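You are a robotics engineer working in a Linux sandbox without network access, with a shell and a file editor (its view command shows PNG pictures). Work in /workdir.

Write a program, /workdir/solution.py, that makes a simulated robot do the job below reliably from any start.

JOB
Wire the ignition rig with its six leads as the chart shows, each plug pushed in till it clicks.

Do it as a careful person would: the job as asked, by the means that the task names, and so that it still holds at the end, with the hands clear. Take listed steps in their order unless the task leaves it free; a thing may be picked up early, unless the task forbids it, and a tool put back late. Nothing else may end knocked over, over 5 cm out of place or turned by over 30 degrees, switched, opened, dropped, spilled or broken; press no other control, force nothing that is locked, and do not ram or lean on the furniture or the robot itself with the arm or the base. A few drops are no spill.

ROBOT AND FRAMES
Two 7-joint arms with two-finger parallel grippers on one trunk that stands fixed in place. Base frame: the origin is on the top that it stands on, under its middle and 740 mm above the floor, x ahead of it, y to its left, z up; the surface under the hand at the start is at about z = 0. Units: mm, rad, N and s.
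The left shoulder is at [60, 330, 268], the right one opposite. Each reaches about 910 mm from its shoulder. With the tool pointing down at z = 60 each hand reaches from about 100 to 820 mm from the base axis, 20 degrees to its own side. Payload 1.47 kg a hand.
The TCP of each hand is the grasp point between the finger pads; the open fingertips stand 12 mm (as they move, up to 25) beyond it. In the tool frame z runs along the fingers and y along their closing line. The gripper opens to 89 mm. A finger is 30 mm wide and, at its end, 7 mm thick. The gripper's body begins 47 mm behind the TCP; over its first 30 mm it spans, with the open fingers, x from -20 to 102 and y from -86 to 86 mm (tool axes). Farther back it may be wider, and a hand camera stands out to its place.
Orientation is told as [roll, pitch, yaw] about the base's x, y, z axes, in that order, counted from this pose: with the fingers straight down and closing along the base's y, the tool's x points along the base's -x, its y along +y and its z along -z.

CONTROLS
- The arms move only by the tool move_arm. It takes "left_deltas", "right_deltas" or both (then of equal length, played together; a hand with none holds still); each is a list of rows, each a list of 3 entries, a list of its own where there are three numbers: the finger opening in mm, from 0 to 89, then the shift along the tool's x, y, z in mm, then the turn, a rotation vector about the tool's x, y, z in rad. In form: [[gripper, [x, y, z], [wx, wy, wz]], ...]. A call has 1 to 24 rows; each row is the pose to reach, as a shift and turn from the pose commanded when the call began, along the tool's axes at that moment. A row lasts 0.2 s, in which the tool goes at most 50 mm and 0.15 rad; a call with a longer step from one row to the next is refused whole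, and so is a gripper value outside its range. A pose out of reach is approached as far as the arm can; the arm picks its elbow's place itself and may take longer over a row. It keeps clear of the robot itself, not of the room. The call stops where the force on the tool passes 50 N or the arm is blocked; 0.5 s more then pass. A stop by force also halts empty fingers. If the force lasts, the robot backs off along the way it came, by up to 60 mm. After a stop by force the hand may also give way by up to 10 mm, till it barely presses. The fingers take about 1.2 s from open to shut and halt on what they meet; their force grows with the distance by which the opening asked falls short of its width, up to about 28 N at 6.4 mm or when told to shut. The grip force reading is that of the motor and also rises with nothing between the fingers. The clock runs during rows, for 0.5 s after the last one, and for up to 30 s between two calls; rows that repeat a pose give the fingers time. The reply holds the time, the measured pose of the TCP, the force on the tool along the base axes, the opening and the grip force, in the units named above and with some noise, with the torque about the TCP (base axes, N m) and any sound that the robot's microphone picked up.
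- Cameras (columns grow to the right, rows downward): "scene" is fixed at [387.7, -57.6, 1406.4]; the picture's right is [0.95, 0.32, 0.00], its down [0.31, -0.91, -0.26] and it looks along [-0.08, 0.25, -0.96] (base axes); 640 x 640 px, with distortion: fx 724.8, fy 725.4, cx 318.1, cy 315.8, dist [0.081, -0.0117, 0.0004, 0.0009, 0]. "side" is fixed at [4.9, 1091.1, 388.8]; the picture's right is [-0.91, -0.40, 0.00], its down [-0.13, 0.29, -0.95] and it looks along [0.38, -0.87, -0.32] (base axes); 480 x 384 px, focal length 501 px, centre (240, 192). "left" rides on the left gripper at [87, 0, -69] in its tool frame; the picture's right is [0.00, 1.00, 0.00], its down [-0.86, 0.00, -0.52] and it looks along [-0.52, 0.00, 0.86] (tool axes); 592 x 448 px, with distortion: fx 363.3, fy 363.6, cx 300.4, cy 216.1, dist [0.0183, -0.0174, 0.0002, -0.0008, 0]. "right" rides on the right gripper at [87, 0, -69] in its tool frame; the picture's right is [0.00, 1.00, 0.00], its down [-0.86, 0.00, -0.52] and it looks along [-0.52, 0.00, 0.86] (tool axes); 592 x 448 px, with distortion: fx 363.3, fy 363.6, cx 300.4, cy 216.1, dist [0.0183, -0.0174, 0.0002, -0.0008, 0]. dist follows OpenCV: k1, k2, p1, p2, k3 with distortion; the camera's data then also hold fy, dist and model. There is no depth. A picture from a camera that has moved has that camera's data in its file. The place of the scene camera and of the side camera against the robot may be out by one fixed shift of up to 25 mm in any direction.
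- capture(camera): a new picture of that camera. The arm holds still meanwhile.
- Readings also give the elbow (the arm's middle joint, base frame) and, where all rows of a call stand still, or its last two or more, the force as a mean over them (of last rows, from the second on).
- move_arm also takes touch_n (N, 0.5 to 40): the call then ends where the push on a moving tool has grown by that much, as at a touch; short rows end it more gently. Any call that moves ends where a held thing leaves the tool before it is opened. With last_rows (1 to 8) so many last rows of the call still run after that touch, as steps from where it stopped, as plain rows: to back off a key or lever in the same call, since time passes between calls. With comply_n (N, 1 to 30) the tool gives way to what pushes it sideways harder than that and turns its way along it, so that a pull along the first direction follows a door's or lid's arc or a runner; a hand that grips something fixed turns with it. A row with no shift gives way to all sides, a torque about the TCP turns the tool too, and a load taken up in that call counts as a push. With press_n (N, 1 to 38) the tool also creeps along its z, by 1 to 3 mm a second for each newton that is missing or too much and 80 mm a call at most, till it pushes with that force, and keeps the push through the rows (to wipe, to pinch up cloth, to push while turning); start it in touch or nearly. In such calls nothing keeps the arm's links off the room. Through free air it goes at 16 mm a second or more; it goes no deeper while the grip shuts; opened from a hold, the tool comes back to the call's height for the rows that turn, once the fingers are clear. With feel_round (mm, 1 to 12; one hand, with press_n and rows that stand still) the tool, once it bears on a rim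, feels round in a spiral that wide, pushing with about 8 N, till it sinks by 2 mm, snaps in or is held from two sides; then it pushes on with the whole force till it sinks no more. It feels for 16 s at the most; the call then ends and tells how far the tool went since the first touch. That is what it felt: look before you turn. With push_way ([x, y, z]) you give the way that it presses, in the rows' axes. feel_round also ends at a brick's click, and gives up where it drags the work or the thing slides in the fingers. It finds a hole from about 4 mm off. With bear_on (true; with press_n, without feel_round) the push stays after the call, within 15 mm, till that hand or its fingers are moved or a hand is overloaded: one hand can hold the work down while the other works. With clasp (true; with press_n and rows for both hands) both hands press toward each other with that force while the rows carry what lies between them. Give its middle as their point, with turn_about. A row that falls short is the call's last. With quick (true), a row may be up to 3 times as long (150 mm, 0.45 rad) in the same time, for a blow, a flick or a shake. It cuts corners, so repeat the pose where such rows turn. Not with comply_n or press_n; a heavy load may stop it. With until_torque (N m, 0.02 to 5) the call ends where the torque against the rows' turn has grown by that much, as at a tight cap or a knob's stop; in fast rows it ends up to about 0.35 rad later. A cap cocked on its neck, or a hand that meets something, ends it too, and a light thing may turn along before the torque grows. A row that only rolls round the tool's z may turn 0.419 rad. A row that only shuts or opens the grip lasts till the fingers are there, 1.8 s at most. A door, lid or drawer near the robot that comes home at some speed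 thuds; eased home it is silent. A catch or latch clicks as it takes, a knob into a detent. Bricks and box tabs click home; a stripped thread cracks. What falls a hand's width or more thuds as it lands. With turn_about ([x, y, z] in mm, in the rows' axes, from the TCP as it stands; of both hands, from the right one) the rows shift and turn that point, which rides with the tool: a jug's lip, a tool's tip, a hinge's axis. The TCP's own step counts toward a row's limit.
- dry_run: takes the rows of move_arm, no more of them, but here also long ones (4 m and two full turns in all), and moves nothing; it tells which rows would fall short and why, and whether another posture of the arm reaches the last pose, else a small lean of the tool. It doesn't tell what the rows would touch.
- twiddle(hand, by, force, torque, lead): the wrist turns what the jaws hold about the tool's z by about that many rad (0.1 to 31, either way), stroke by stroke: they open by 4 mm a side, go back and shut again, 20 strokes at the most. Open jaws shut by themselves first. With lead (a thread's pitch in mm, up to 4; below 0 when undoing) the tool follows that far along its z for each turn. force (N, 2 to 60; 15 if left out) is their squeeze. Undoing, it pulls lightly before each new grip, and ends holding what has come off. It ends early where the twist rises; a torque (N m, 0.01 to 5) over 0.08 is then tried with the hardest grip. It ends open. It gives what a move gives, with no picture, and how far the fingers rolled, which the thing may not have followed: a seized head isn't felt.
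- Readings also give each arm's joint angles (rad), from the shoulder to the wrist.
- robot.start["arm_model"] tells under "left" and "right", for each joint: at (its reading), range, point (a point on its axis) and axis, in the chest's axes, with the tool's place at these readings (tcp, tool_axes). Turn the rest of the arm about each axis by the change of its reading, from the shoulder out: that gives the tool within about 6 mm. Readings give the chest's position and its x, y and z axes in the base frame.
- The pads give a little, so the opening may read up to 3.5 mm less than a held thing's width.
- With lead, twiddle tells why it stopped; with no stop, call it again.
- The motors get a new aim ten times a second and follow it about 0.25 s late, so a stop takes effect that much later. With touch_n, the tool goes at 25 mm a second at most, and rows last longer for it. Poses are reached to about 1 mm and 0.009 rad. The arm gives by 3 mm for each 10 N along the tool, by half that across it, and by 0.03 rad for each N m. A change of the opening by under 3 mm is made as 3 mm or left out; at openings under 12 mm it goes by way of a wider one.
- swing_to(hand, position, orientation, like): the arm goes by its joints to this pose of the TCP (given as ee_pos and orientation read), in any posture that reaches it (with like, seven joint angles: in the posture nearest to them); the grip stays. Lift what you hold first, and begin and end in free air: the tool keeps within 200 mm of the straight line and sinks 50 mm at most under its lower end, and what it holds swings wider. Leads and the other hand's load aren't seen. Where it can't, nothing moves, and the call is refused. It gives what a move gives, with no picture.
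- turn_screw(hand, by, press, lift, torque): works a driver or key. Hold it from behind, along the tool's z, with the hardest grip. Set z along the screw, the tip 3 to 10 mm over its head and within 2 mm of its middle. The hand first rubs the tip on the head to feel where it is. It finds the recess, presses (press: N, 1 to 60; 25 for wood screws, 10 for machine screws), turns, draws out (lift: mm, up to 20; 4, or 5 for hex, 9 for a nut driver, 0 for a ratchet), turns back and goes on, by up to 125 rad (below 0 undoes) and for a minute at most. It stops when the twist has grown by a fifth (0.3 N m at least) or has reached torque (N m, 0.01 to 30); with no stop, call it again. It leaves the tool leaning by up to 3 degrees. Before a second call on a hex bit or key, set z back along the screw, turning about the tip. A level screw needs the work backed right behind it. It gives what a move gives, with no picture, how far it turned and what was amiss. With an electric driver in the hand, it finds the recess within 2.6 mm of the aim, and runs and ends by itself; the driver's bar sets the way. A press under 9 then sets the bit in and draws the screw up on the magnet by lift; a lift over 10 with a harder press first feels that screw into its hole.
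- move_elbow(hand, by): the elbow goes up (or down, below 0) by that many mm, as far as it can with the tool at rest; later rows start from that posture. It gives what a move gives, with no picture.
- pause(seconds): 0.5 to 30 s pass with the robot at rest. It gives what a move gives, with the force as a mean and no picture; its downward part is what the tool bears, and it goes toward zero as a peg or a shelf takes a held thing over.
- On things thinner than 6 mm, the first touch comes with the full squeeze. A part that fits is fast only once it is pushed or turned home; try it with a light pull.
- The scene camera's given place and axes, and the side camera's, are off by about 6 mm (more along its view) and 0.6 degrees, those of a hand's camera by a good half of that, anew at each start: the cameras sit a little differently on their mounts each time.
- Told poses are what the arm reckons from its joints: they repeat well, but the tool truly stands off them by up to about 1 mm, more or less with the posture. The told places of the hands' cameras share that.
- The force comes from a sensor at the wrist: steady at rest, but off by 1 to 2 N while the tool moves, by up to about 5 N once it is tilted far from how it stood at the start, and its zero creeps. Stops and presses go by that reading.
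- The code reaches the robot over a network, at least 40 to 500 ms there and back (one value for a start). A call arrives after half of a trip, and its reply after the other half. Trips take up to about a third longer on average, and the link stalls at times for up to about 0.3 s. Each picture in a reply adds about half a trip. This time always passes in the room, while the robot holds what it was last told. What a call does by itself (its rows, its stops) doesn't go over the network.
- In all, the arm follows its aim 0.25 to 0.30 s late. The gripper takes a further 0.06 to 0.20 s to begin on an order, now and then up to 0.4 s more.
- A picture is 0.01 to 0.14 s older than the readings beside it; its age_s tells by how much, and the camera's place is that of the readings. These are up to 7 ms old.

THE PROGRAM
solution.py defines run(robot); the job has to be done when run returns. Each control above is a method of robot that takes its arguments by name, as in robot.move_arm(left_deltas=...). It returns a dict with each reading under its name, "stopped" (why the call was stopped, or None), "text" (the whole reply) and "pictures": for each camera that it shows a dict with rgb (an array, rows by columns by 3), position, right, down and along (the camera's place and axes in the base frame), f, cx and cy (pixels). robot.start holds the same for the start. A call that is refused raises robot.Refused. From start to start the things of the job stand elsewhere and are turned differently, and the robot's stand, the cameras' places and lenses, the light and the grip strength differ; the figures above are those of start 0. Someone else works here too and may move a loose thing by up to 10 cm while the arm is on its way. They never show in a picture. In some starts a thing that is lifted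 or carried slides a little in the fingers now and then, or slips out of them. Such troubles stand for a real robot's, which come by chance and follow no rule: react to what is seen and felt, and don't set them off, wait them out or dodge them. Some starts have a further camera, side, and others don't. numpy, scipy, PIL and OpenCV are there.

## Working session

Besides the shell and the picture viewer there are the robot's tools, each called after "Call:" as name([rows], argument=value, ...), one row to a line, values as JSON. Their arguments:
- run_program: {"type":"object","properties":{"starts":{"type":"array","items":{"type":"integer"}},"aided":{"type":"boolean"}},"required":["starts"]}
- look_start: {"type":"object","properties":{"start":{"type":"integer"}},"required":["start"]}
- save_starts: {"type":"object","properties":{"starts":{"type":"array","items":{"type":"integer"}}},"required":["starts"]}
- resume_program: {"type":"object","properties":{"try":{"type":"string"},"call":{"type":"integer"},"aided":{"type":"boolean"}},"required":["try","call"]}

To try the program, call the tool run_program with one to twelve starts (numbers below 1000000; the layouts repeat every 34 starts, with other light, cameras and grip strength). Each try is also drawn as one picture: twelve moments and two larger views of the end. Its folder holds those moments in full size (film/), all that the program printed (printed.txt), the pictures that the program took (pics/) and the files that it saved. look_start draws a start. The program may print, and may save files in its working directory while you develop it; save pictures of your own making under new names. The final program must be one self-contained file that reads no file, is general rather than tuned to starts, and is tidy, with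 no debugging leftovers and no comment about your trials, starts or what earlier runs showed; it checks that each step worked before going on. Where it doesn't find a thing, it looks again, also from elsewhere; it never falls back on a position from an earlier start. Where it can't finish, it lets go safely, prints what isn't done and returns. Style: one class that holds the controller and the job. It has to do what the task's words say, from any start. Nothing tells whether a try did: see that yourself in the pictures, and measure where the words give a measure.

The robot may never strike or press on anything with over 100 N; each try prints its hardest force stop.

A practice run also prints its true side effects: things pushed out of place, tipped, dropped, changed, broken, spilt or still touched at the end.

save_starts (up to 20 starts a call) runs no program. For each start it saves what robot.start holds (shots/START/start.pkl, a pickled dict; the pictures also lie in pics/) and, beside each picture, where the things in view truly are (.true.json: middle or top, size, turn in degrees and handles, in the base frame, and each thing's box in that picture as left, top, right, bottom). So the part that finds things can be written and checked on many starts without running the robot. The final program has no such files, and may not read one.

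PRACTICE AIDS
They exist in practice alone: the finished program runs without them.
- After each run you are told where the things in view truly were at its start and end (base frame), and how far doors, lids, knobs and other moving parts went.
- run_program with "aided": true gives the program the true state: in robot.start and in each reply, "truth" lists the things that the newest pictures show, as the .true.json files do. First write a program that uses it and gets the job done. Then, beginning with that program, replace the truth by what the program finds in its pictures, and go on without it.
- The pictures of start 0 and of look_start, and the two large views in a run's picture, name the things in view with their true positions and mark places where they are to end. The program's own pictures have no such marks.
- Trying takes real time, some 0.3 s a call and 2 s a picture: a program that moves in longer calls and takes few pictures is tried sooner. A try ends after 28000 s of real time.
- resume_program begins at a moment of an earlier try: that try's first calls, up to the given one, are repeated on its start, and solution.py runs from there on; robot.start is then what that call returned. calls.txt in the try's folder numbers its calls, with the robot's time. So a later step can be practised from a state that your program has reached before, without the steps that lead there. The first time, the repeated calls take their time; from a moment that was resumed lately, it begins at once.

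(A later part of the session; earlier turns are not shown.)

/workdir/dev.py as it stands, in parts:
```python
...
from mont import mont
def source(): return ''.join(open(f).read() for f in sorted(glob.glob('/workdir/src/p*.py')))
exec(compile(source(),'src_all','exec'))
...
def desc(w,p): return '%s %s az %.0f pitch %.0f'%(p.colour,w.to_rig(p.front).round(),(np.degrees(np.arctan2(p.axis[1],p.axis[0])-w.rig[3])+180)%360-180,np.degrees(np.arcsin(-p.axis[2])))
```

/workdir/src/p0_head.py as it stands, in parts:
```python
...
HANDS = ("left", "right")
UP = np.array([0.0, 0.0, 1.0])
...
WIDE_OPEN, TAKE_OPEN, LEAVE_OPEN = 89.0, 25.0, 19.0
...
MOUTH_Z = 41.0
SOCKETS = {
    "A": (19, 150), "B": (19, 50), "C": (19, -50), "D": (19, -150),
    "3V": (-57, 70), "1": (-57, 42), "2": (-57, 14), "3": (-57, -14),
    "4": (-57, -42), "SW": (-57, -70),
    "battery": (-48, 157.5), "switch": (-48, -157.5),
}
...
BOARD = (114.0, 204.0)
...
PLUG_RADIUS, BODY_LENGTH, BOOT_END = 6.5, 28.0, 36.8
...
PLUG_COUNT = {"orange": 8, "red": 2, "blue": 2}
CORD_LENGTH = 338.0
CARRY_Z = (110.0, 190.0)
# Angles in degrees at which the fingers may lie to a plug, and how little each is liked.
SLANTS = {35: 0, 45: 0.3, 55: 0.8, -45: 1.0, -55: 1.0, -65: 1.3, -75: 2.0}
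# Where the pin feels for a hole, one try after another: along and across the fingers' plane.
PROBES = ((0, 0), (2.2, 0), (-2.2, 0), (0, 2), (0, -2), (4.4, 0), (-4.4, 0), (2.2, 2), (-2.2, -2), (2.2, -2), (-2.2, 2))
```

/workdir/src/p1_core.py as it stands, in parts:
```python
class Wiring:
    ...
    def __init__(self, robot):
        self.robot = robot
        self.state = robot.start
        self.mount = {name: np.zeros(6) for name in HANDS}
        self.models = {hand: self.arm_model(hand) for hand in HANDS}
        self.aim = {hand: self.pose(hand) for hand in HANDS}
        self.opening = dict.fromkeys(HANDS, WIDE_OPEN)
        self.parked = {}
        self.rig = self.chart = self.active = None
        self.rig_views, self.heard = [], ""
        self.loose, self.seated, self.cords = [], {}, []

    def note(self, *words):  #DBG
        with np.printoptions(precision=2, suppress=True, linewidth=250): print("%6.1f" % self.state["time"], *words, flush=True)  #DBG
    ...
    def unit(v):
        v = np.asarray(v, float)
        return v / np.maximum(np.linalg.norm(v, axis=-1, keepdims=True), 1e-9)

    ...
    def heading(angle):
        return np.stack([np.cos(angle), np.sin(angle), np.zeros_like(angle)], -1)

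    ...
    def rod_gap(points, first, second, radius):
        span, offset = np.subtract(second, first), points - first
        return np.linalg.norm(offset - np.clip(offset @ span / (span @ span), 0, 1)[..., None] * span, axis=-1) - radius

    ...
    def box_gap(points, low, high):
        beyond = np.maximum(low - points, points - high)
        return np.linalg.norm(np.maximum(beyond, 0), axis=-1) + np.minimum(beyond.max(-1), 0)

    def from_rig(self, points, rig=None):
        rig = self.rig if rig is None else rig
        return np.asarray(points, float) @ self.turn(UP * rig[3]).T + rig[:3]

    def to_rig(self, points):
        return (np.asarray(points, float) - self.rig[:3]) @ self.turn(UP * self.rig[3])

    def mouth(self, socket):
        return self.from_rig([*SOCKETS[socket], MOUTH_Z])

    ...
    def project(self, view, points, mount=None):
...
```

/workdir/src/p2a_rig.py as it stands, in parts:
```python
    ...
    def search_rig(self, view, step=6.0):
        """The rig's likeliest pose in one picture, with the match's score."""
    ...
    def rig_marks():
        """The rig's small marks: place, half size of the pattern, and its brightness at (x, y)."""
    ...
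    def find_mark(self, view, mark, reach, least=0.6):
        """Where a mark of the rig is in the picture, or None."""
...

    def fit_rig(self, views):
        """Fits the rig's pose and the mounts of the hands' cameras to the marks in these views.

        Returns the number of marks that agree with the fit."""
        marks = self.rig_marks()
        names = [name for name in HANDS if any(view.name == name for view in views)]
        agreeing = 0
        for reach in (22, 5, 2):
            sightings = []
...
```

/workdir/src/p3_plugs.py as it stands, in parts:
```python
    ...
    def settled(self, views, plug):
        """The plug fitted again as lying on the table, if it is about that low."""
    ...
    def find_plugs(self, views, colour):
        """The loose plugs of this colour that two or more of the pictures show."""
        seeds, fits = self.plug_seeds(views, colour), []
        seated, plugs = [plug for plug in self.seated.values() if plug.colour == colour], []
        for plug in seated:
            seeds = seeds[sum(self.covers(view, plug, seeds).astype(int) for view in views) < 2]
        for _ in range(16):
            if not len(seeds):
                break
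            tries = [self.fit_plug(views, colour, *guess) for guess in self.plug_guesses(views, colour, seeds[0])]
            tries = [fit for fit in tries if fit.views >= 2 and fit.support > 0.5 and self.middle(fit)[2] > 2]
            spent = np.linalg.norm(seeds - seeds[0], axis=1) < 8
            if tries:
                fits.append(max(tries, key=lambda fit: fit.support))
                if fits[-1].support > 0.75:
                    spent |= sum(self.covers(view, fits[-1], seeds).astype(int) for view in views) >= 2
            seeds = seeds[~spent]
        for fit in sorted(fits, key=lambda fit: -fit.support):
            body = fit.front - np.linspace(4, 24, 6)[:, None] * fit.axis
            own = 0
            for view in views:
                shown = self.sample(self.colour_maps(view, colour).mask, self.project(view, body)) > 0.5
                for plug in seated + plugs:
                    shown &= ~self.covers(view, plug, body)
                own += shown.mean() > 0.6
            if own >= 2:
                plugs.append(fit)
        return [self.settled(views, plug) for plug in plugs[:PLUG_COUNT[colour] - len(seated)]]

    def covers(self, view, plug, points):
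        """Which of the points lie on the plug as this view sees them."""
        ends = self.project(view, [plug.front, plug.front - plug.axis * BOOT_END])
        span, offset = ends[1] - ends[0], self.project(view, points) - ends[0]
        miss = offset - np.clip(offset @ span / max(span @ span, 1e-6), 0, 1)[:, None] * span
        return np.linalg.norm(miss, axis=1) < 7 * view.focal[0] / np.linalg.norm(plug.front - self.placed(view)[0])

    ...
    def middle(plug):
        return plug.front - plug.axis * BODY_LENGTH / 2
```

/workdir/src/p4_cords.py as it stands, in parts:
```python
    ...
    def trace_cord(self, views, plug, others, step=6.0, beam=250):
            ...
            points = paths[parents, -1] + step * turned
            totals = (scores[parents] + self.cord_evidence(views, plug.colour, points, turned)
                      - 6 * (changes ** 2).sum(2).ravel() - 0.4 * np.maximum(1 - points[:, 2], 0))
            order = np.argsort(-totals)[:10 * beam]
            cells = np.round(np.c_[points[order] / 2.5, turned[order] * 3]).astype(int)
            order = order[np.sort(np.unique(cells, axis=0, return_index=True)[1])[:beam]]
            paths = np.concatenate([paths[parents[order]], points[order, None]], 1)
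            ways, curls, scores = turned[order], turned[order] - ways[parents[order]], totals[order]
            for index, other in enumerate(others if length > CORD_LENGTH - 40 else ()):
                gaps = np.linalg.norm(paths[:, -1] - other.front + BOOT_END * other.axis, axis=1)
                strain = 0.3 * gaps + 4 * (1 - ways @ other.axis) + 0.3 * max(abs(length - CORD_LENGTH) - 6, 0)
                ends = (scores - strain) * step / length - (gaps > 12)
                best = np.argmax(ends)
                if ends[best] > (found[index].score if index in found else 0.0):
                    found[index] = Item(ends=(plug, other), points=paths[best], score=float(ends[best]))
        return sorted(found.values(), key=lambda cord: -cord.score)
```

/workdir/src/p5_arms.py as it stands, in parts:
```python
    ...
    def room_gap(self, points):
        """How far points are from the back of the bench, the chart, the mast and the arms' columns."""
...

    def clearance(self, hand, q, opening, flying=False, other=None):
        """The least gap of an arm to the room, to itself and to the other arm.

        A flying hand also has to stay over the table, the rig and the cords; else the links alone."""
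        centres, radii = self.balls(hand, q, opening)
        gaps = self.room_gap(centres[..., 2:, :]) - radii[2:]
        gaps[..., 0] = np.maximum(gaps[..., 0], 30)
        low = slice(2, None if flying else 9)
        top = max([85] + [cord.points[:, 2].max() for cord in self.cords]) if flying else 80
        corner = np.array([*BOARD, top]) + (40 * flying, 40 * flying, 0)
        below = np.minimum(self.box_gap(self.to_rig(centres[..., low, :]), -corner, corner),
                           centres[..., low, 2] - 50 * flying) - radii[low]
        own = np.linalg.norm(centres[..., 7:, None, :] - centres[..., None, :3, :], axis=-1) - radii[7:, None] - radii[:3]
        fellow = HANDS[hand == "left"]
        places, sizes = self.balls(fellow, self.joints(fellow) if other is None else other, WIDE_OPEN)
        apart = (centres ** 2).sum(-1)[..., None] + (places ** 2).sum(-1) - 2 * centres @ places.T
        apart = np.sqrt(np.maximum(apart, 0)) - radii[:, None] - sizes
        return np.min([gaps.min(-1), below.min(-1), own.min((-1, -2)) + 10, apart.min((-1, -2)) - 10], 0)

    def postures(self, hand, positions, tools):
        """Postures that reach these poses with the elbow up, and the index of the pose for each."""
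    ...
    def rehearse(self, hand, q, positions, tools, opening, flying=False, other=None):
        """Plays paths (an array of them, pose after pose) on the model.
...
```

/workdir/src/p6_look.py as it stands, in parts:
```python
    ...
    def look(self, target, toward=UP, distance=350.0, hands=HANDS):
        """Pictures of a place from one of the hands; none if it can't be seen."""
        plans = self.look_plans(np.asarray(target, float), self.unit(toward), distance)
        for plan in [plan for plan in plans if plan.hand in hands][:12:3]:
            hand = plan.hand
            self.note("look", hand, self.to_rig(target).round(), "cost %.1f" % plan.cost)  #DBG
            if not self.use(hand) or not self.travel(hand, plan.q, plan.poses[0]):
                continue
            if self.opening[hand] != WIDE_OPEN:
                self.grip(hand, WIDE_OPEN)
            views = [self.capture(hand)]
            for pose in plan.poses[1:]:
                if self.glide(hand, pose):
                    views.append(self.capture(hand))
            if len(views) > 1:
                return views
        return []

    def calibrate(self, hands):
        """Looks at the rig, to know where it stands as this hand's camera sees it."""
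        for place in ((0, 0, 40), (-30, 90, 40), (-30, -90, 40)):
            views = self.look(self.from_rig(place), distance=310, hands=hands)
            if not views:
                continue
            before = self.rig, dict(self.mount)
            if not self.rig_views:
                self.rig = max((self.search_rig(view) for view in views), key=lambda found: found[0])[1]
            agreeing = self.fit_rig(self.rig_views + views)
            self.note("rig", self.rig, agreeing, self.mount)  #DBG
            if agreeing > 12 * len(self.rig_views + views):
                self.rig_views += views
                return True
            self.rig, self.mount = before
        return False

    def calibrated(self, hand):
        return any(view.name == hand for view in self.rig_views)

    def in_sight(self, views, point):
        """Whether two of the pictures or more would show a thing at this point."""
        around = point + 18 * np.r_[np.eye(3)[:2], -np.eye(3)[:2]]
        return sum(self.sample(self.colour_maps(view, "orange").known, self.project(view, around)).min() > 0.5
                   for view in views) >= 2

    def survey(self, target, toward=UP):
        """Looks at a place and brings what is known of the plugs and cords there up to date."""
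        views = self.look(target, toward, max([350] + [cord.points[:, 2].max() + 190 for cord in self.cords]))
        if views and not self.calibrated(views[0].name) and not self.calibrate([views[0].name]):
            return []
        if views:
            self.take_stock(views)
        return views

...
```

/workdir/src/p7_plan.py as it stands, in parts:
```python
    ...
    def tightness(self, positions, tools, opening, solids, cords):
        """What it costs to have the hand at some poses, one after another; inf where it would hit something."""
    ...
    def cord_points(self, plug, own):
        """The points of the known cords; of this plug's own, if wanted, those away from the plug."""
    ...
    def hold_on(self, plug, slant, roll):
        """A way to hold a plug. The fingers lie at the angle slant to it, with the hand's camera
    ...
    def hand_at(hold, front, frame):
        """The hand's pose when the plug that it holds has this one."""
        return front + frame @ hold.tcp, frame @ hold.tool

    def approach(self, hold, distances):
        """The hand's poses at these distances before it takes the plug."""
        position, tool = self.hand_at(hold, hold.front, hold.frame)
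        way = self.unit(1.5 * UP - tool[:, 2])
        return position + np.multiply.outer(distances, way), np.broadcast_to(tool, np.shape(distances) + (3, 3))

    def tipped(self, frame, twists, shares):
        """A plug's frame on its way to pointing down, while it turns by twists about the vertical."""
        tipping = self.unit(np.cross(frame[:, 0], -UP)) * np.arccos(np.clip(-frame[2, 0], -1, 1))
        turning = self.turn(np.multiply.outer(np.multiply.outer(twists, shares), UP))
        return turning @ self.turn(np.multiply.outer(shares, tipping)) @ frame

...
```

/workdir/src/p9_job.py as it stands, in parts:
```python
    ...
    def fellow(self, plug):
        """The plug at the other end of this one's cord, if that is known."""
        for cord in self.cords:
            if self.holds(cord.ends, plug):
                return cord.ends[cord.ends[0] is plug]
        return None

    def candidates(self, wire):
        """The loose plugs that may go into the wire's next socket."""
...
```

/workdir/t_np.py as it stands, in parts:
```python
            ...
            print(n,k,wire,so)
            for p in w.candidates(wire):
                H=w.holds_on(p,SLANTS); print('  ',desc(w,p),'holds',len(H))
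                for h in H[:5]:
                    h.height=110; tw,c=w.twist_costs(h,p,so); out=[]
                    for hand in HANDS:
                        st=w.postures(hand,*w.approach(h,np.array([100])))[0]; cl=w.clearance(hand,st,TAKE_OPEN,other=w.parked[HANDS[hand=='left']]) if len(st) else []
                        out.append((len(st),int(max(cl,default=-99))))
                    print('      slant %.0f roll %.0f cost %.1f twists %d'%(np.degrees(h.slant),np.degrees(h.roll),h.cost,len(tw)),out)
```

```bash
cd /workdir; cat >> dev.py <<'E'
E
cat > ed.py <<'E'
def sub(f,a,b,c=1):
    f='/workdir/src/'+f; s=open(f).read(); assert s.count(a)>=1,(f,a); assert c==0 or s.count(a)==1,('many',f,a); open(f,'w').write(s.replace(a,b))
def cut(f,a,b,new):
    """replace from the start of a up to (not including) b; b None = to the end"""
    f='/workdir/src/'+f; s=open(f).read(); i=s.index(a); j=len(s) if b is None else s.index(b,i+1); open(f,'w').write(s[:i]+new+s[j:])
E
python - <<'E'
from ed import *
cut('p2a_rig.py','    def fit_rig(self',None,'''    def sight_marks(self, view, reach):
        """The rig's marks that a picture shows, without those that disagree with the rest; None if too few."""
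        found = [(mark[0], self.find_mark(view, mark, reach)) for name, mark in self.rig_marks().items()
                 if reach < 10 or name.startswith("cylinder")]
        found = [(place, pixel) for place, pixel in found if pixel is not None]
        if len(found) < 2:
            return None
        places, pixels = map(np.array, zip(*found))
        misses = pixels - self.project(view, self.from_rig(places))
        kept = np.linalg.norm(misses - np.median(misses, 0), axis=1) < reach / 2
        return Item(view=view, places=places[kept], pixels=pixels[kept]) if kept.sum() >= 2 else None

    def fit_rig(self, sightings):
        """Fits the rig's pose and the mounts of the hands' cameras to marks that were sighted.

        The marks of one picture share the arm's error, so their common miss counts for less."""
        def misses(x):
            mounts = dict(zip(HANDS, x[4:].reshape(2, 6)))
            errors = [self.project(seen.view, self.from_rig(seen.places, x[:4]), mounts[seen.view.name]) - seen.pixels
                      for seen in sightings]
            errors = [(error - (1 - (1 + 8 * len(error)) ** -0.5) * error.mean(0)).ravel() / 0.2 for error in errors]
            return np.concatenate(errors + [x[4:] / np.tile(np.repeat([3, 0.006], 3), 2), x[2:3]])

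        guess = np.concatenate([self.rig] + [self.mount[hand] for hand in HANDS])
        fit = least_squares(misses, guess, loss="soft_l1", x_scale="jac", max_nfev=25).x
        self.rig, self.mount = fit[:4], dict(zip(HANDS, fit[4:].reshape(2, 6)))
        for socket, plug in self.seated.items():
            plug.front = self.mouth(socket)

''')
cut('p6_look.py','    def calibrate(self','    def in_sight','''    def calibrate(self, hands):
        """Looks at the rig, to know where it stands as this hand's camera sees it."""
        for place in ((0, 0, 40), (-30, 90, 40), (-30, -90, 40)):
            views, before = self.look(self.from_rig(place), distance=310, hands=hands), (self.rig, self.mount)
            if views and not self.sightings:
                self.rig = max((self.search_rig(view) for view in views), key=lambda found: found[0])[1]
            for reach in (22, 6, 2):
                sightings = list(filter(None, (self.sight_marks(view, reach) for view in views)))
                self.fit_rig(self.sightings + sightings)
            self.note("rig", self.rig, [len(seen.places) for seen in sightings], self.mount)  #DBG
            if sum(len(seen.places) for seen in sightings) > 22:
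                self.sightings += sightings
                return True
            self.rig, self.mount = before
        return False

    def calibrated(self, hand):
        """The number of pictures that the mount of this hand's camera is fitted to."""
        return sum(seen.view.name == hand for seen in self.sightings)

    def refine(self, views):
        """Betters the calibration with further pictures, till there are plenty."""
        if views and 0 < self.calibrated(views[0].name) < 30:
            sightings = filter(None, (self.sight_marks(view, 4) for view in views))
            self.sightings += [seen for seen in sightings if len(seen.places) > 2]
            self.fit_rig(self.sightings)
            self.note("   refined", self.rig * [1, 1, 1, 1000], self.mount[views[0].name] * [1, 1, 1, 1000, 1000, 1000])  #DBG

''')
sub('p6_look.py','''            if len(views) > 1:
                return views''','''            if len(views) > 1:
                self.refine(views)
                return views''')
sub('p1_core.py','self.rig_views, self.heard = [], ""','self.sightings, self.heard = [], ""')
sub('p3_plugs.py','''        return [self.settled(views, plug) for plug in plugs[:PLUG_COUNT[colour] - len(seated)]]''',
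'''        plugs = [self.settled(views, plug) for plug in plugs]
        return [plug for plug in plugs if plug.support > 0.5][:PLUG_COUNT[colour] - len(seated)]''')
sub('p3_plugs.py','''            tries = [fit for fit in tries if fit.views >= 2 and fit.support > 0.5 and self.middle(fit)[2] > 2]
''','''            tries = [fit for fit in tries if fit.views >= 2 and fit.support > 0.5 and self.has_room(fit)]
''')
sub('p3_plugs.py','''    def covers(self''','''    def has_room(self, plug):
        """Whether a plug could be there: not in the table, in a coloured socket or in a seated plug."""
        body = plug.front - np.array([3, 14, 25])[:, None] * plug.axis
        gaps = [self.rod_gap(body, other.front, other.front + BOOT_END * UP, 10) for other in self.seated.values()]
        gaps += [self.box_gap(self.to_rig(body) - [*SOCKETS[socket], 0], np.array([-14, -14, 0]), [14, 14, MOUTH_Z]) - 2
                 for socket in ("battery", "switch")]
        return min(np.min(gaps), body[1, 2] - 2) > 0

    def covers(self''')
# tracer: a looser close at a seated plug, where the cord bends sharply and is seen end on
cut('p4_cords.py','            for index, other in enumerate(others if','        return sorted(found','''            for index, other in enumerate(others if length > CORD_LENGTH - 60 else ()):
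                gaps = np.linalg.norm(paths[:, -1] - other.front + BOOT_END * other.axis, axis=1)
                rest = max(CORD_LENGTH - length, 0) * self.holds(self.seated.values(), other)
                gaps = np.maximum(gaps - 0.7 * rest, 0)
                strain = (0.3 * gaps + 4 * (1 - ways @ other.axis) * (rest < 20)
                          + 0.3 * max(abs(length + rest - CORD_LENGTH) - 6, 0))
                ends = (scores - strain) * step / (length + rest / 2) - (gaps > 12)
                best = np.argmax(ends)
                if ends[best] > (found[index].score if index in found else 0.0):
                    found[index] = Item(ends=(plug, other), points=paths[best], score=float(ends[best]))
''')
sub('p5_arms.py','top = max([85] + [cord.points[:, 2].max() for cord in self.cords]) if flying else 80','top = self.cord_top() if flying else 80')
sub('p6_look.py','max([350] + [cord.points[:, 2].max() + 190 for cord in self.cords])','350')
sub('p6_look.py','views = self.look(target, toward, 350)','views = self.look(target, toward)')
sub('p5_arms.py','''    def clearance(self''','''    def cord_top(self):
        return min(max([110 if self.seated else 85] + [cord.points[:, 2].max() for cord in self.cords]), 150)

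    def clearance(self''')
cut('p7_plan.py','    def tipped(self',None,'''    def tipped(self, frame, goal, twists, shares):
        """A plug's frame on its way to pointing down into a socket, or to lying level at another goal,
        while it turns by twists about the vertical."""
        if goal.socket:
            tipping = self.unit(np.cross(frame[:, 0], -UP)) * np.arccos(np.clip(-frame[2, 0], -1, 1))
        else:
            side = self.unit(frame[:, 2] * [1, 1, 0])
            tipping = Rotation.from_matrix(np.column_stack([np.cross(UP, side), UP, side]) @ frame.T).as_rotvec()
        turning = self.turn(np.multiply.outer(np.multiply.outer(twists, shares), UP))
        return turning @ self.turn(np.multiply.outer(shares, tipping)) @ frame

    def goal_for(self, plug, socket, front=None):
        """Where a plug is to go, and how high it is carried there."""
        front, cords = self.mouth(socket) if socket else front, self.cord_points(plug, False)
        ends = np.array([plug.front, front + 0.1]) * [1, 1, 0]
        crossed = cords[self.rod_gap(cords * [1, 1, 0], *ends, 50) < 0, 2].max(initial=0)
        over_rig = self.box_gap(self.to_rig(np.linspace(*ends, 20))[:, :2], -np.array(BOARD), BOARD).min() < 10
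        return Item(socket=socket, front=front, height=np.clip(crossed + 25, 110 if over_rig else 50, HIGHEST_CARRY))

    def carry(self, hold, goal, twists, count):
        """The hand's poses from over the plug's place to over the goal."""
        shares = np.linspace(0, 1, count + 1)
        start = np.r_[hold.front[:2], max(goal.height, hold.front[2] + 30)]
        fronts = start + shares[:, None] * (np.r_[goal.front[:2], goal.height] - start)
        return self.hand_at(hold, fronts, self.tipped(hold.frame, goal, twists, shares))

    def visit(self, hold, goal, twists):
        """The hand's poses down to the goal and, having let go, away from it."""
        position, tool = self.hand_at(hold, goal.front, self.tipped(hold.frame, goal, twists, np.ones(1)))
        rises, backs = np.array([[50, 25, 0, 0, 0, 40, 90], [0, 0, 0, 15, 30, 30, 30]])[..., None]
        return position + rises * UP - backs * tool[..., 2], np.repeat(tool, len(rises), -3)

    def holds_on(self, plug, slants):
        """The holds on a plug that leave the hand room, each with its cost."""
        solids, cords, holds = self.solids(plug), self.cord_points(plug, True), []
        rolls = [0.0] if self.middle(plug)[2] < 10 else np.radians(np.arange(-180, 180, 22.5))
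        for (slant, dislike), roll in itertools.product(slants.items(), rolls):
            hold = self.hold_on(plug, np.radians(slant), roll)
            positions, tools = self.approach(hold, np.array([0, 12, 30, 60]))
            if tools[0, 2, 2] < -0.4:
                hold.cost = dislike + abs(tools[0, 2, 1]) + self.tightness(positions, tools, TAKE_OPEN, solids, cords)
                holds.append(hold)
        return sorted((hold for hold in holds if np.isfinite(hold.cost)), key=lambda hold: hold.cost)[:10]

    def twist_costs(self, hold, plug, goal):
        """The turns about the vertical that bring the hand to the goal with room to spare, and their costs."""
        twists = np.radians(np.arange(-180, 180, 10))
        if not goal.socket:
            level = self.tipped(hold.frame, goal, 0.0, 1.0)[:, 0]
            twists = np.array([np.arctan2(np.cross(level, goal.axis)[2], level @ goal.axis)])
        cost = self.tightness(*(part[:, :5] for part in self.visit(hold, goal, twists)), LEAVE_OPEN,
                              self.solids(plug), self.cord_points(plug, False))
        twists, cost = np.r_[twists, twists - np.copysign(2 * np.pi, twists)], np.r_[cost, cost]
        cost += 0.12 * twists ** 2
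        good = np.isfinite(cost) & (abs(twists) < 4.2)
        return twists[good], cost[good]

    def strain(self, hand, q, hold, goal, twists):
        """What it costs the arm to do the whole move from these postures before the plug; inf if it can't."""
        down = [np.broadcast_to(part, (len(q),) + part.shape) for part in self.approach(hold, np.array([60, 30, 0, 40]))]
        parts = zip(down, self.carry(hold, goal, twists, 16), self.visit(hold, goal, twists))
        _, room, gap = self.rehearse(hand, q, *(np.concatenate(part, 1) for part in parts), TAKE_OPEN,
                                     other=self.parked[HANDS[hand == "left"]])
        return np.where((room > 0.05) & (gap > 3), 4 * np.maximum(0.3 - room, 0) + np.maximum(35 - gap, 0) / 20, np.inf)

    def plans(self, plug, goal, holds, ceiling=6.0, spread=1.2):
        """Ways to take a plug to a goal by one of these holds that cost about as little as the best."""
        plans = []
        for hold in holds:
            if hold.cost > ceiling:
                break
            twists, costs = self.twist_costs(hold, plug, goal)
            for hand in HANDS:
                cost = hold.cost + costs + 0.4 * (hand != self.active)
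                if not (cost < ceiling).any():
                    continue
                starts = self.postures(hand, *self.approach(hold, np.array([100])))[0]
                starts = starts[self.clearance(hand, starts, TAKE_OPEN, other=self.parked[HANDS[hand == "left"]]) > 15]
                if not len(starts):
                    continue
                start, turn = np.array(list(itertools.product(range(len(starts)), np.flatnonzero(cost < ceiling)))).T
                q, twist = starts[start], twists[turn]
                cost = cost[turn] + self.strain(hand, q, hold, goal, twist) + 0.2 * abs(q[:, 2])
                order = np.argsort(cost)
                kinds = np.c_[np.round(twist / 0.6), np.round(q[:, 6] / 3)][order]
                plans += [Item(hand=hand, plug=plug, goal=goal, hold=hold, q=q[i], twist=twist[i], cost=cost[i])
                          for i in order[np.unique(kinds, axis=0, return_index=True)[1]] if cost[i] < ceiling]
                ceiling = min([ceiling] + [plan.cost + spread for plan in plans])
        return plans

    def plug_in_plans(self, plug, socket, **limits):
        return self.plans(plug, self.goal_for(plug, socket), self.holds_on(plug, SLANTS), **limits)

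    def spots(self, plug, anchor):
        """Free places and headings on the table for a plug whose cord comes from anchor, the handiest first."""
        places = self.from_rig(list(itertools.product(range(-240, 161, 40), range(-400, 401, 40), [PLUG_RADIUS])))
        fronts, axes = np.repeat(places, 12, 0), np.tile(self.heading(np.arange(12) * np.pi / 6), (len(places), 1))
        bodies = fronts[:, None] + np.array([10, -15, -40])[:, None] * axes[:, None]
        board = self.box_gap(self.to_rig(bodies)[..., :2], -np.array(BOARD), BOARD).min(1)
        free = (board > 25) & (self.room_gap(bodies).min(1) > 70)
        for other in self.loose:
            free &= (other is plug) | (np.linalg.norm(bodies - self.middle(other), axis=-1).min(1) > 42)
        reach = (bodies[:, 2] - anchor) * [1, 1, 0]
        length = np.linalg.norm(reach, axis=1)
        bend = np.arccos(np.clip((self.unit(reach) * axes).sum(1), -1, 1))
        cost = (np.linalg.norm(fronts - plug.front, axis=1) / 200 + 0.5 * bend ** 2 + 0.2 * (1 - axes @ plug.axis)
                + np.maximum(190 - length, 0) / 80 + np.maximum(90 - board, 0) / 60)
        return [Item(front=fronts[i], axis=axes[i], cost=cost[i])
                for i in np.argsort(cost) if free[i] and length[i] < 265 and bend[i] < 1.7]

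    def shift_plans(self, plug, socket, anchor):
        """Ways to lay a plug elsewhere, so that it can be taken to its socket from there."""
        holds, plans, tried = self.holds_on(plug, SHIFT_SLANTS), [], []
        loose, cords = self.loose, self.cords
        for spot in self.spots(plug, anchor) if holds else ():
            if len(tried) == 60 or len({id(plan.goal) for plan in plans}) == 4:
                break
            if any(np.linalg.norm(spot.front - other.front) < 60 and spot.axis @ other.axis > 0.95 for other in tried):
                continue
            tried.append(spot)
            laid = Item(colour=plug.colour, front=spot.front, axis=spot.axis)
            self.loose = [other for other in loose if other is not plug]
            self.cords = [cord for cord in cords if not self.holds(cord.ends, plug)]
            onward = min([plan.cost for plan in self.plug_in_plans(laid, socket, ceiling=3.5, spread=0)], default=None)
            self.loose, self.cords = loose, cords
            if onward is not None:
                goal = self.goal_for(plug, None, spot.front + 2 * UP)
                goal.axis = spot.axis
                for plan in self.plans(plug, goal, holds, spread=0.6):
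                    plan.cost += spot.cost + onward
                    plans.append(plan)
        return plans

''')
sub('p0_head.py','CARRY_Z = (110.0, 190.0)','HIGHEST_CARRY = 170.0')
sub('p0_head.py','-75: 2.0}\n','-75: 2.0}\nSHIFT_SLANTS = {90: 0, -90: 0, 70: 0.2, -70: 0.2, 50: 0.4, -55: 0.4, 35: 0.6}\n')
E
python - <<'E'
import re
s=open('/workdir/t_np.py').read()
i=s.index("            for p in w.candidates")
s=s[:i]+'''            for p in w.candidates(wire):
                if not w.has_room(p): continue
                t=time.time(); P=sorted(w.plug_in_plans(p,so),key=lambda p:p.cost); print('  ',desc(w,p),'direct',len(P),[round(x.cost,1) for x in P[:3]],'%.1fs'%(time.time()-t))
                f=w.fellow(p); t=time.time(); P=sorted(w.shift_plans(p,so,f.front-BOOT_END*f.axis if f else p.front-100*p.axis),key=lambda p:p.cost)
                print('      shift',len(P),'%.1fs'%(time.time()-t))
                for x in P[:2]: print('        ',x.hand,'slant %.0f roll %.0f twist %.0f'%tuple(np.degrees([x.hold.slant,x.hold.roll,x.twist])),w.to_rig(x.goal.front).round(),'cost %.1f'%x.cost)
'''
open('/workdir/t_np.py','w').write(s)
E
python t_np.py 008 31 5 16 0
```

```text
31 131 ('red', 'battery', '3V') 3V
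   red [-98. 231.   6.] az 93 pitch 23 direct 0 [] 0.1s
      shift 0 0.1s
31 145 ('orange', 'C', '4') 4
   orange [ 208. -217.    7.] az -20 pitch 0 direct 0 [] 0.4s
      shift 0 19.5s
31 145 ('orange', 'D', '3') D
   orange [ -32. -252.    7.] az 63 pitch 0 direct 0 [] 0.0s
      shift 0 0.0s
   orange [   6. -271.    7.] az 63 pitch 0 direct 0 [] 0.0s
      shift 0 0.0s
5 146 ('blue', 'switch', 'SW') switch
   blue [-148. -156.    7.] az 102 pitch 0 direct 0 [] 0.1s
      shift 0 0.4s
   blue [-187. -164.   10.] az 98 pitch -6 direct 0 [] 0.2s
      shift 0 0.5s
16 20 ('orange', 'B', '1') 1
   orange [ 73. 233.   6.] az 45 pitch 16 direct 0 [] 0.1s
      shift 0 0.5s
16 31 ('orange', 'A', '2') 2
   orange [ 90. 255.   7.] az 103 pitch 10 direct 0 [] 0.0s
      shift 0 0.0s
16 42 ('red', 'battery', '3V') 3V
16 111 ('blue', 'switch', 'SW') SW
   blue [ -82. -258.    7.] az -54 pitch 0 direct 0 [] 0.0s
      shift 0 0.5s
0 20 ('orange', 'B', '1') 1
   orange [ 53. 306.   7.] az 103 pitch 0 direct 4 [np.float64(3.4), np.float64(3.7), np.float64(3.8)] 0.3s
      shift 0 0.3s
0 64 ('red', 'battery', '3V') 3V
   red [-129.   98.    7.] az -151 pitch 32 direct 0 [] 0.3s
      shift 0 0.5s
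0 100 ('orange', 'D', '3') 3
   orange [  32. -280.    7.] az -32 pitch 0 direct 0 [] 0.5s
      shift 0 0.5s
0 142 ('blue', 'switch', 'SW') SW
   blue [-110. -241.    7.] az 44 pitch 0 direct 1 [np.float64(6.0)] 0.8s
      shift 0 0.5s
```

```bash
cd /workdir; ls; wc -l src/*; cat src/p0_head.py src/p1_core.py
```

```text
ba0.py
base.py
build.py
camu.py
dev.py
ed.py
exp.py
kin.py
lint.py
mont.py
pics
rigs.pkl
runs
shots
show.py
solution.py
src
start0
t_ba.py
t_ba2.py
t_ch.py
t_ch2.py
t_col.py
t_cord.py
t_dim.py
t_f.py
t_fit.py
t_ik.py
t_mast.py
t_np.py
t_park.py
t_plan.py
t_plug.py
t_rig.py
t_tr.py
v
   71 src/p0_head.py
  116 src/p1_core.py
  115 src/p2a_rig.py
   91 src/p2b_chart.py
  241 src/p3_plugs.py
   64 src/p4_cords.py
  275 src/p5_arms.py
  132 src/p6_look.py
  220 src/p7_plan.py
  148 src/p8_hand.py
   78 src/p9_job.py
    4 src/run.py
 1555 total
"""Wires the ignition rig as its chart shows.

Lengths are in mm, angles in rad, forces in N. The rig's frame has X toward the
chart, Y toward the battery and z up from the table.
"""
import itertools
from types import SimpleNamespace as Item

import cv2
import numpy as np
from scipy.optimize import least_squares
from scipy.spatial.transform import Rotation

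HANDS = ("left", "right")
UP = np.array([0.0, 0.0, 1.0])
TOOL_AT_REST = np.diag([-1.0, 1.0, -1.0])
CAMERA_IN_TOOL = np.array([87.0, 0.0, -69.0])
CAMERA_AXES = Rotation.from_matrix([[0, 1, 0], [-0.856, 0, -0.518], [-0.518, 0, 0.856]]).as_matrix()
FINGER_END, FINGER_HALF = 25.2, 15.0
WIDE_OPEN, TAKE_OPEN, LEAVE_OPEN = 89.0, 25.0, 19.0

# The hand as boxes in the tool's frame: x from and to, half width in y, z from and to,
# whether it widens with the fingers, and the gap that it should keep from things.
HAND_BOXES = np.array([
    (-15, 15, 7, 8, FINGER_END, 1, 0.7), (-15, 15, 12, -14, 8, 1, 1.5), (-15, 15, 18, -25, -14, 1, 2.5),
    (-18, 18, 48, -48, -25, 1, 4), (-21, 28, 56, -80, -48, 0, 5), (-38, 38, 54, -185, -80, 0, 5),
    (-55, -31, 17, -118, -83, 0, 5), (71, 108, 15, -99, -66, 0, 5), (37, 88, 15, -126, -92, 0, 5)])
# The same more coarsely, as balls: x, y, z, radius, and which way it goes as the fingers open.
HAND_BALLS = np.array(
    [(x, 4 * s, 15, 12, s) for x in (-7, 7) for s in (-1, 1)]
    + [(0, y * s, z, r, s) for y, z, r in ((5, -6, 17), (24, -35, 26)) for s in (-1, 1)]
    + [(2, y * s, z, r, 0) for y, z, r in ((28, -68, 33), (18, -108, 45)) for s in (-1, 1)]
    + [(0, 0, -152, 52, 0), (-43, 0, -100, 26, 0), (90, 0, -83, 25, 0), (55, 0, -110, 22, 0)])
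# The mast between the arms, as rods: two ends and a radius.
MAST = (((0, 0, 0), (0, 0, 50), 55), ((-100, 0, 105), (52, 0, 105), 36), ((0, 0, 115), (-270, 0, 1100), 26))
FOLDED = np.array([0.0, -0.55, 0.0, 1.85, 0.0, 1.8, 0.0])
PARKED = np.array([0.0, -0.95, 0.0, 2.15, 0.0, 1.95, 0.0])

# The rig: sockets (X, Y), all with their mouths at one height.
MOUTH_Z = 41.0
SOCKETS = {
    "A": (19, 150), "B": (19, 50), "C": (19, -50), "D": (19, -150),
    "3V": (-57, 70), "1": (-57, 42), "2": (-57, 14), "3": (-57, -14),
    "4": (-57, -42), "SW": (-57, -70),
    "battery": (-48, 157.5), "switch": (-48, -157.5),
}
CYLINDER_X, CYLINDER_Z = 73.0, 44.0
LABEL_X = -80.0
SCREW = (106.0, 196.0, 11.0)
BOARD = (114.0, 204.0)
# The bench's uprights and header board stand behind this X.
BACK_X = 345.0

# The chart: places on its sheet, to the right of its middle and up from its foot.
CHART_SIZE = (420.0, 300.0)
CHART_STRIP = {"1": -51.0, "2": -17.0, "3": 17.0, "4": 51.0}
CHART_POSTS = {"A": -141.0, "B": -47.0, "C": 47.0, "D": 141.0}

# A plug, along its axis from the front face of its body toward the pin.
PLUG_RADIUS, BODY_LENGTH, BOOT_END = 6.5, 28.0, 36.8
PIN_LENGTH = {"orange": 14.0, "red": 9.0, "blue": 9.0}
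PLUG_COUNT = {"orange": 8, "red": 2, "blue": 2}
CORD_LENGTH = 338.0
HIGHEST_CARRY = 170.0
# Angles in degrees at which the fingers may lie to a plug, and how little each is liked.
SLANTS = {35: 0, 45: 0.3, 55: 0.8, -45: 1.0, -55: 1.0, -65: 1.3, -75: 2.0}
SHIFT_SLANTS = {90: 0, -90: 0, 70: 0.2, -70: 0.2, 50: 0.4, -55: 0.4, 35: 0.6}
# Where the pin feels for a hole, one try after another: along and across the fingers' plane.
PROBES = ((0, 0), (2.2, 0), (-2.2, 0), (0, 2), (0, -2), (4.4, 0), (-4.4, 0), (2.2, 2), (-2.2, -2), (2.2, -2), (-2.2, 2))


class Wiring:
    """The two arms, what their cameras have found, and the job itself."""

    def __init__(self, robot):
        self.robot = robot
        self.state = robot.start
        self.mount = {name: np.zeros(6) for name in HANDS}
        self.models = {hand: self.arm_model(hand) for hand in HANDS}
        self.aim = {hand: self.pose(hand) for hand in HANDS}
        self.opening = dict.fromkeys(HANDS, WIDE_OPEN)
        self.parked = {}
        self.rig = self.chart = self.active = None
        self.sightings, self.heard = [], ""
        self.loose, self.seated, self.cords = [], {}, []

    def note(self, *words):  #DBG
        with np.printoptions(precision=2, suppress=True, linewidth=250): print("%6.1f" % self.state["time"], *words, flush=True)  #DBG
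  #DBG
    # ------------------------------------------------------------ geometry

    @staticmethod
    def unit(v):
        v = np.asarray(v, float)
        return v / np.maximum(np.linalg.norm(v, axis=-1, keepdims=True), 1e-9)

    @staticmethod
    def turn(rotvec):
        rotvec = np.asarray(rotvec, float)
        return Rotation.from_rotvec(rotvec.reshape(-1, 3)).as_matrix().reshape(rotvec.shape + (3,))

    @staticmethod
    def heading(angle):
        return np.stack([np.cos(angle), np.sin(angle), np.zeros_like(angle)], -1)

    @staticmethod
    def rod_gap(points, first, second, radius):
        span, offset = np.subtract(second, first), points - first
        return np.linalg.norm(offset - np.clip(offset @ span / (span @ span), 0, 1)[..., None] * span, axis=-1) - radius

    @staticmethod
    def box_gap(points, low, high):
        beyond = np.maximum(low - points, points - high)
        return np.linalg.norm(np.maximum(beyond, 0), axis=-1) + np.minimum(beyond.max(-1), 0)

    def from_rig(self, points, rig=None):
        rig = self.rig if rig is None else rig
        return np.asarray(points, float) @ self.turn(UP * rig[3]).T + rig[:3]

    def to_rig(self, points):
        return (np.asarray(points, float) - self.rig[:3]) @ self.turn(UP * self.rig[3])

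    def mouth(self, socket):
        return self.from_rig([*SOCKETS[socket], MOUTH_Z])

    # ------------------------------------------------------------- cameras

    def make_view(self, name, picture):
        u, _, vt = np.linalg.svd(np.array([picture[k] for k in ("right", "down", "along")], float))
        return Item(name=name, rgb=np.asarray(picture["rgb"], np.float32), told_axes=u @ vt,
                    told_eye=np.array(picture["position"], float),
                    focal=np.array([picture["f"], picture.get("fy", picture["f"])], float),
                    centre=np.array([picture["cx"], picture["cy"]], float),
                    dist=np.array(picture.get("dist", np.zeros(5)), float), maps={})

    def placed(self, view, mount=None):
        """The camera's true place and axes (as rows), with its mount's error taken out."""
        mount = self.mount.get(view.name, np.zeros(6)) if mount is None else mount
        return view.told_eye + mount[:3] @ view.told_axes, self.turn(mount[3:]).T @ view.told_axes

    def project(self, view, points, mount=None):
        eye, axes = self.placed(view, mount)
        p = (np.asarray(points, float) - eye) @ axes.T
        depth = np.maximum(p[..., 2], 1.0)
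        x, y = np.clip(p[..., 0] / depth, -1.5, 1.5), np.clip(p[..., 1] / depth, -1.5, 1.5)
        k1, k2, p1, p2, k3 = view.dist
        r2 = x * x + y * y
        radial = 1 + r2 * (k1 + r2 * (k2 + r2 * k3))
        return np.stack([x * radial + 2 * p1 * x * y + p2 * (r2 + 2 * x * x),
                         y * radial + p1 * (r2 + 2 * y * y) + 2 * p2 * x * y], -1) * view.focal + view.centre

    def rays(self, view, pixels):
        k = np.array([[view.focal[0], 0, view.centre[0]], [0, view.focal[1], view.centre[1]], [0, 0, 1]])
        flat = cv2.undistortPoints(np.asarray(pixels, float).reshape(-1, 1, 2), k, view.dist).reshape(-1, 2)
        return self.unit(np.c_[flat, np.ones(len(flat))] @ self.placed(view)[1])

    @staticmethod
    def sample(image, pixels, outside=0.0):
        """The image's values at these pixels, interpolated."""
        h, w = image.shape[:2]
        u, v = pixels[..., 0], pixels[..., 1]
        inside = (u >= 0) & (u < w - 1) & (v >= 0) & (v < h - 1)
        u, v = np.where(inside, u, 0), np.where(inside, v, 0)
        i, j = v.astype(np.intp), u.astype(np.intp)
        a, b = u - j, v - i
        if image.ndim == 3:
            a, b, inside = a[..., None], b[..., None], inside[..., None]
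        value = ((image[i, j] * (1 - a) + image[i, j + 1] * a) * (1 - b)
                 + (image[i + 1, j] * (1 - a) + image[i + 1, j + 1] * a) * b)
        return np.where(inside, value, outside)

    @staticmethod
    def lattice(origin, first, second, half_first, half_second, step):
        """A grid of points on a plane; rows run along first, columns along second."""
        i = np.arange(-round(half_first / step), round(half_first / step) + 1) * step
        j = np.arange(-round(half_second / step), round(half_second / step) + 1) * step
        return np.asarray(origin) + i[:, None, None] * np.asarray(first) + j[None, :, None] * np.asarray(second)

    @staticmethod
    def peak(scores):
        """The highest score and its place (row, column) from the middle, to a part of a cell."""
        i, j = np.unravel_index(np.argmax(scores), scores.shape)
        if not (0 < i < scores.shape[0] - 1 and 0 < j < scores.shape[1] - 1):
            return 0.0, np.zeros(2)
        parts = [0.5 * (a - c) / min(a - 2 * b + c, -1e-9) for a, b, c in (scores[i - 1:i + 2, j], scores[i, j - 1:j + 2])]
        return scores[i, j], np.array([i, j]) + parts - (np.array(scores.shape) - 1) / 2
```

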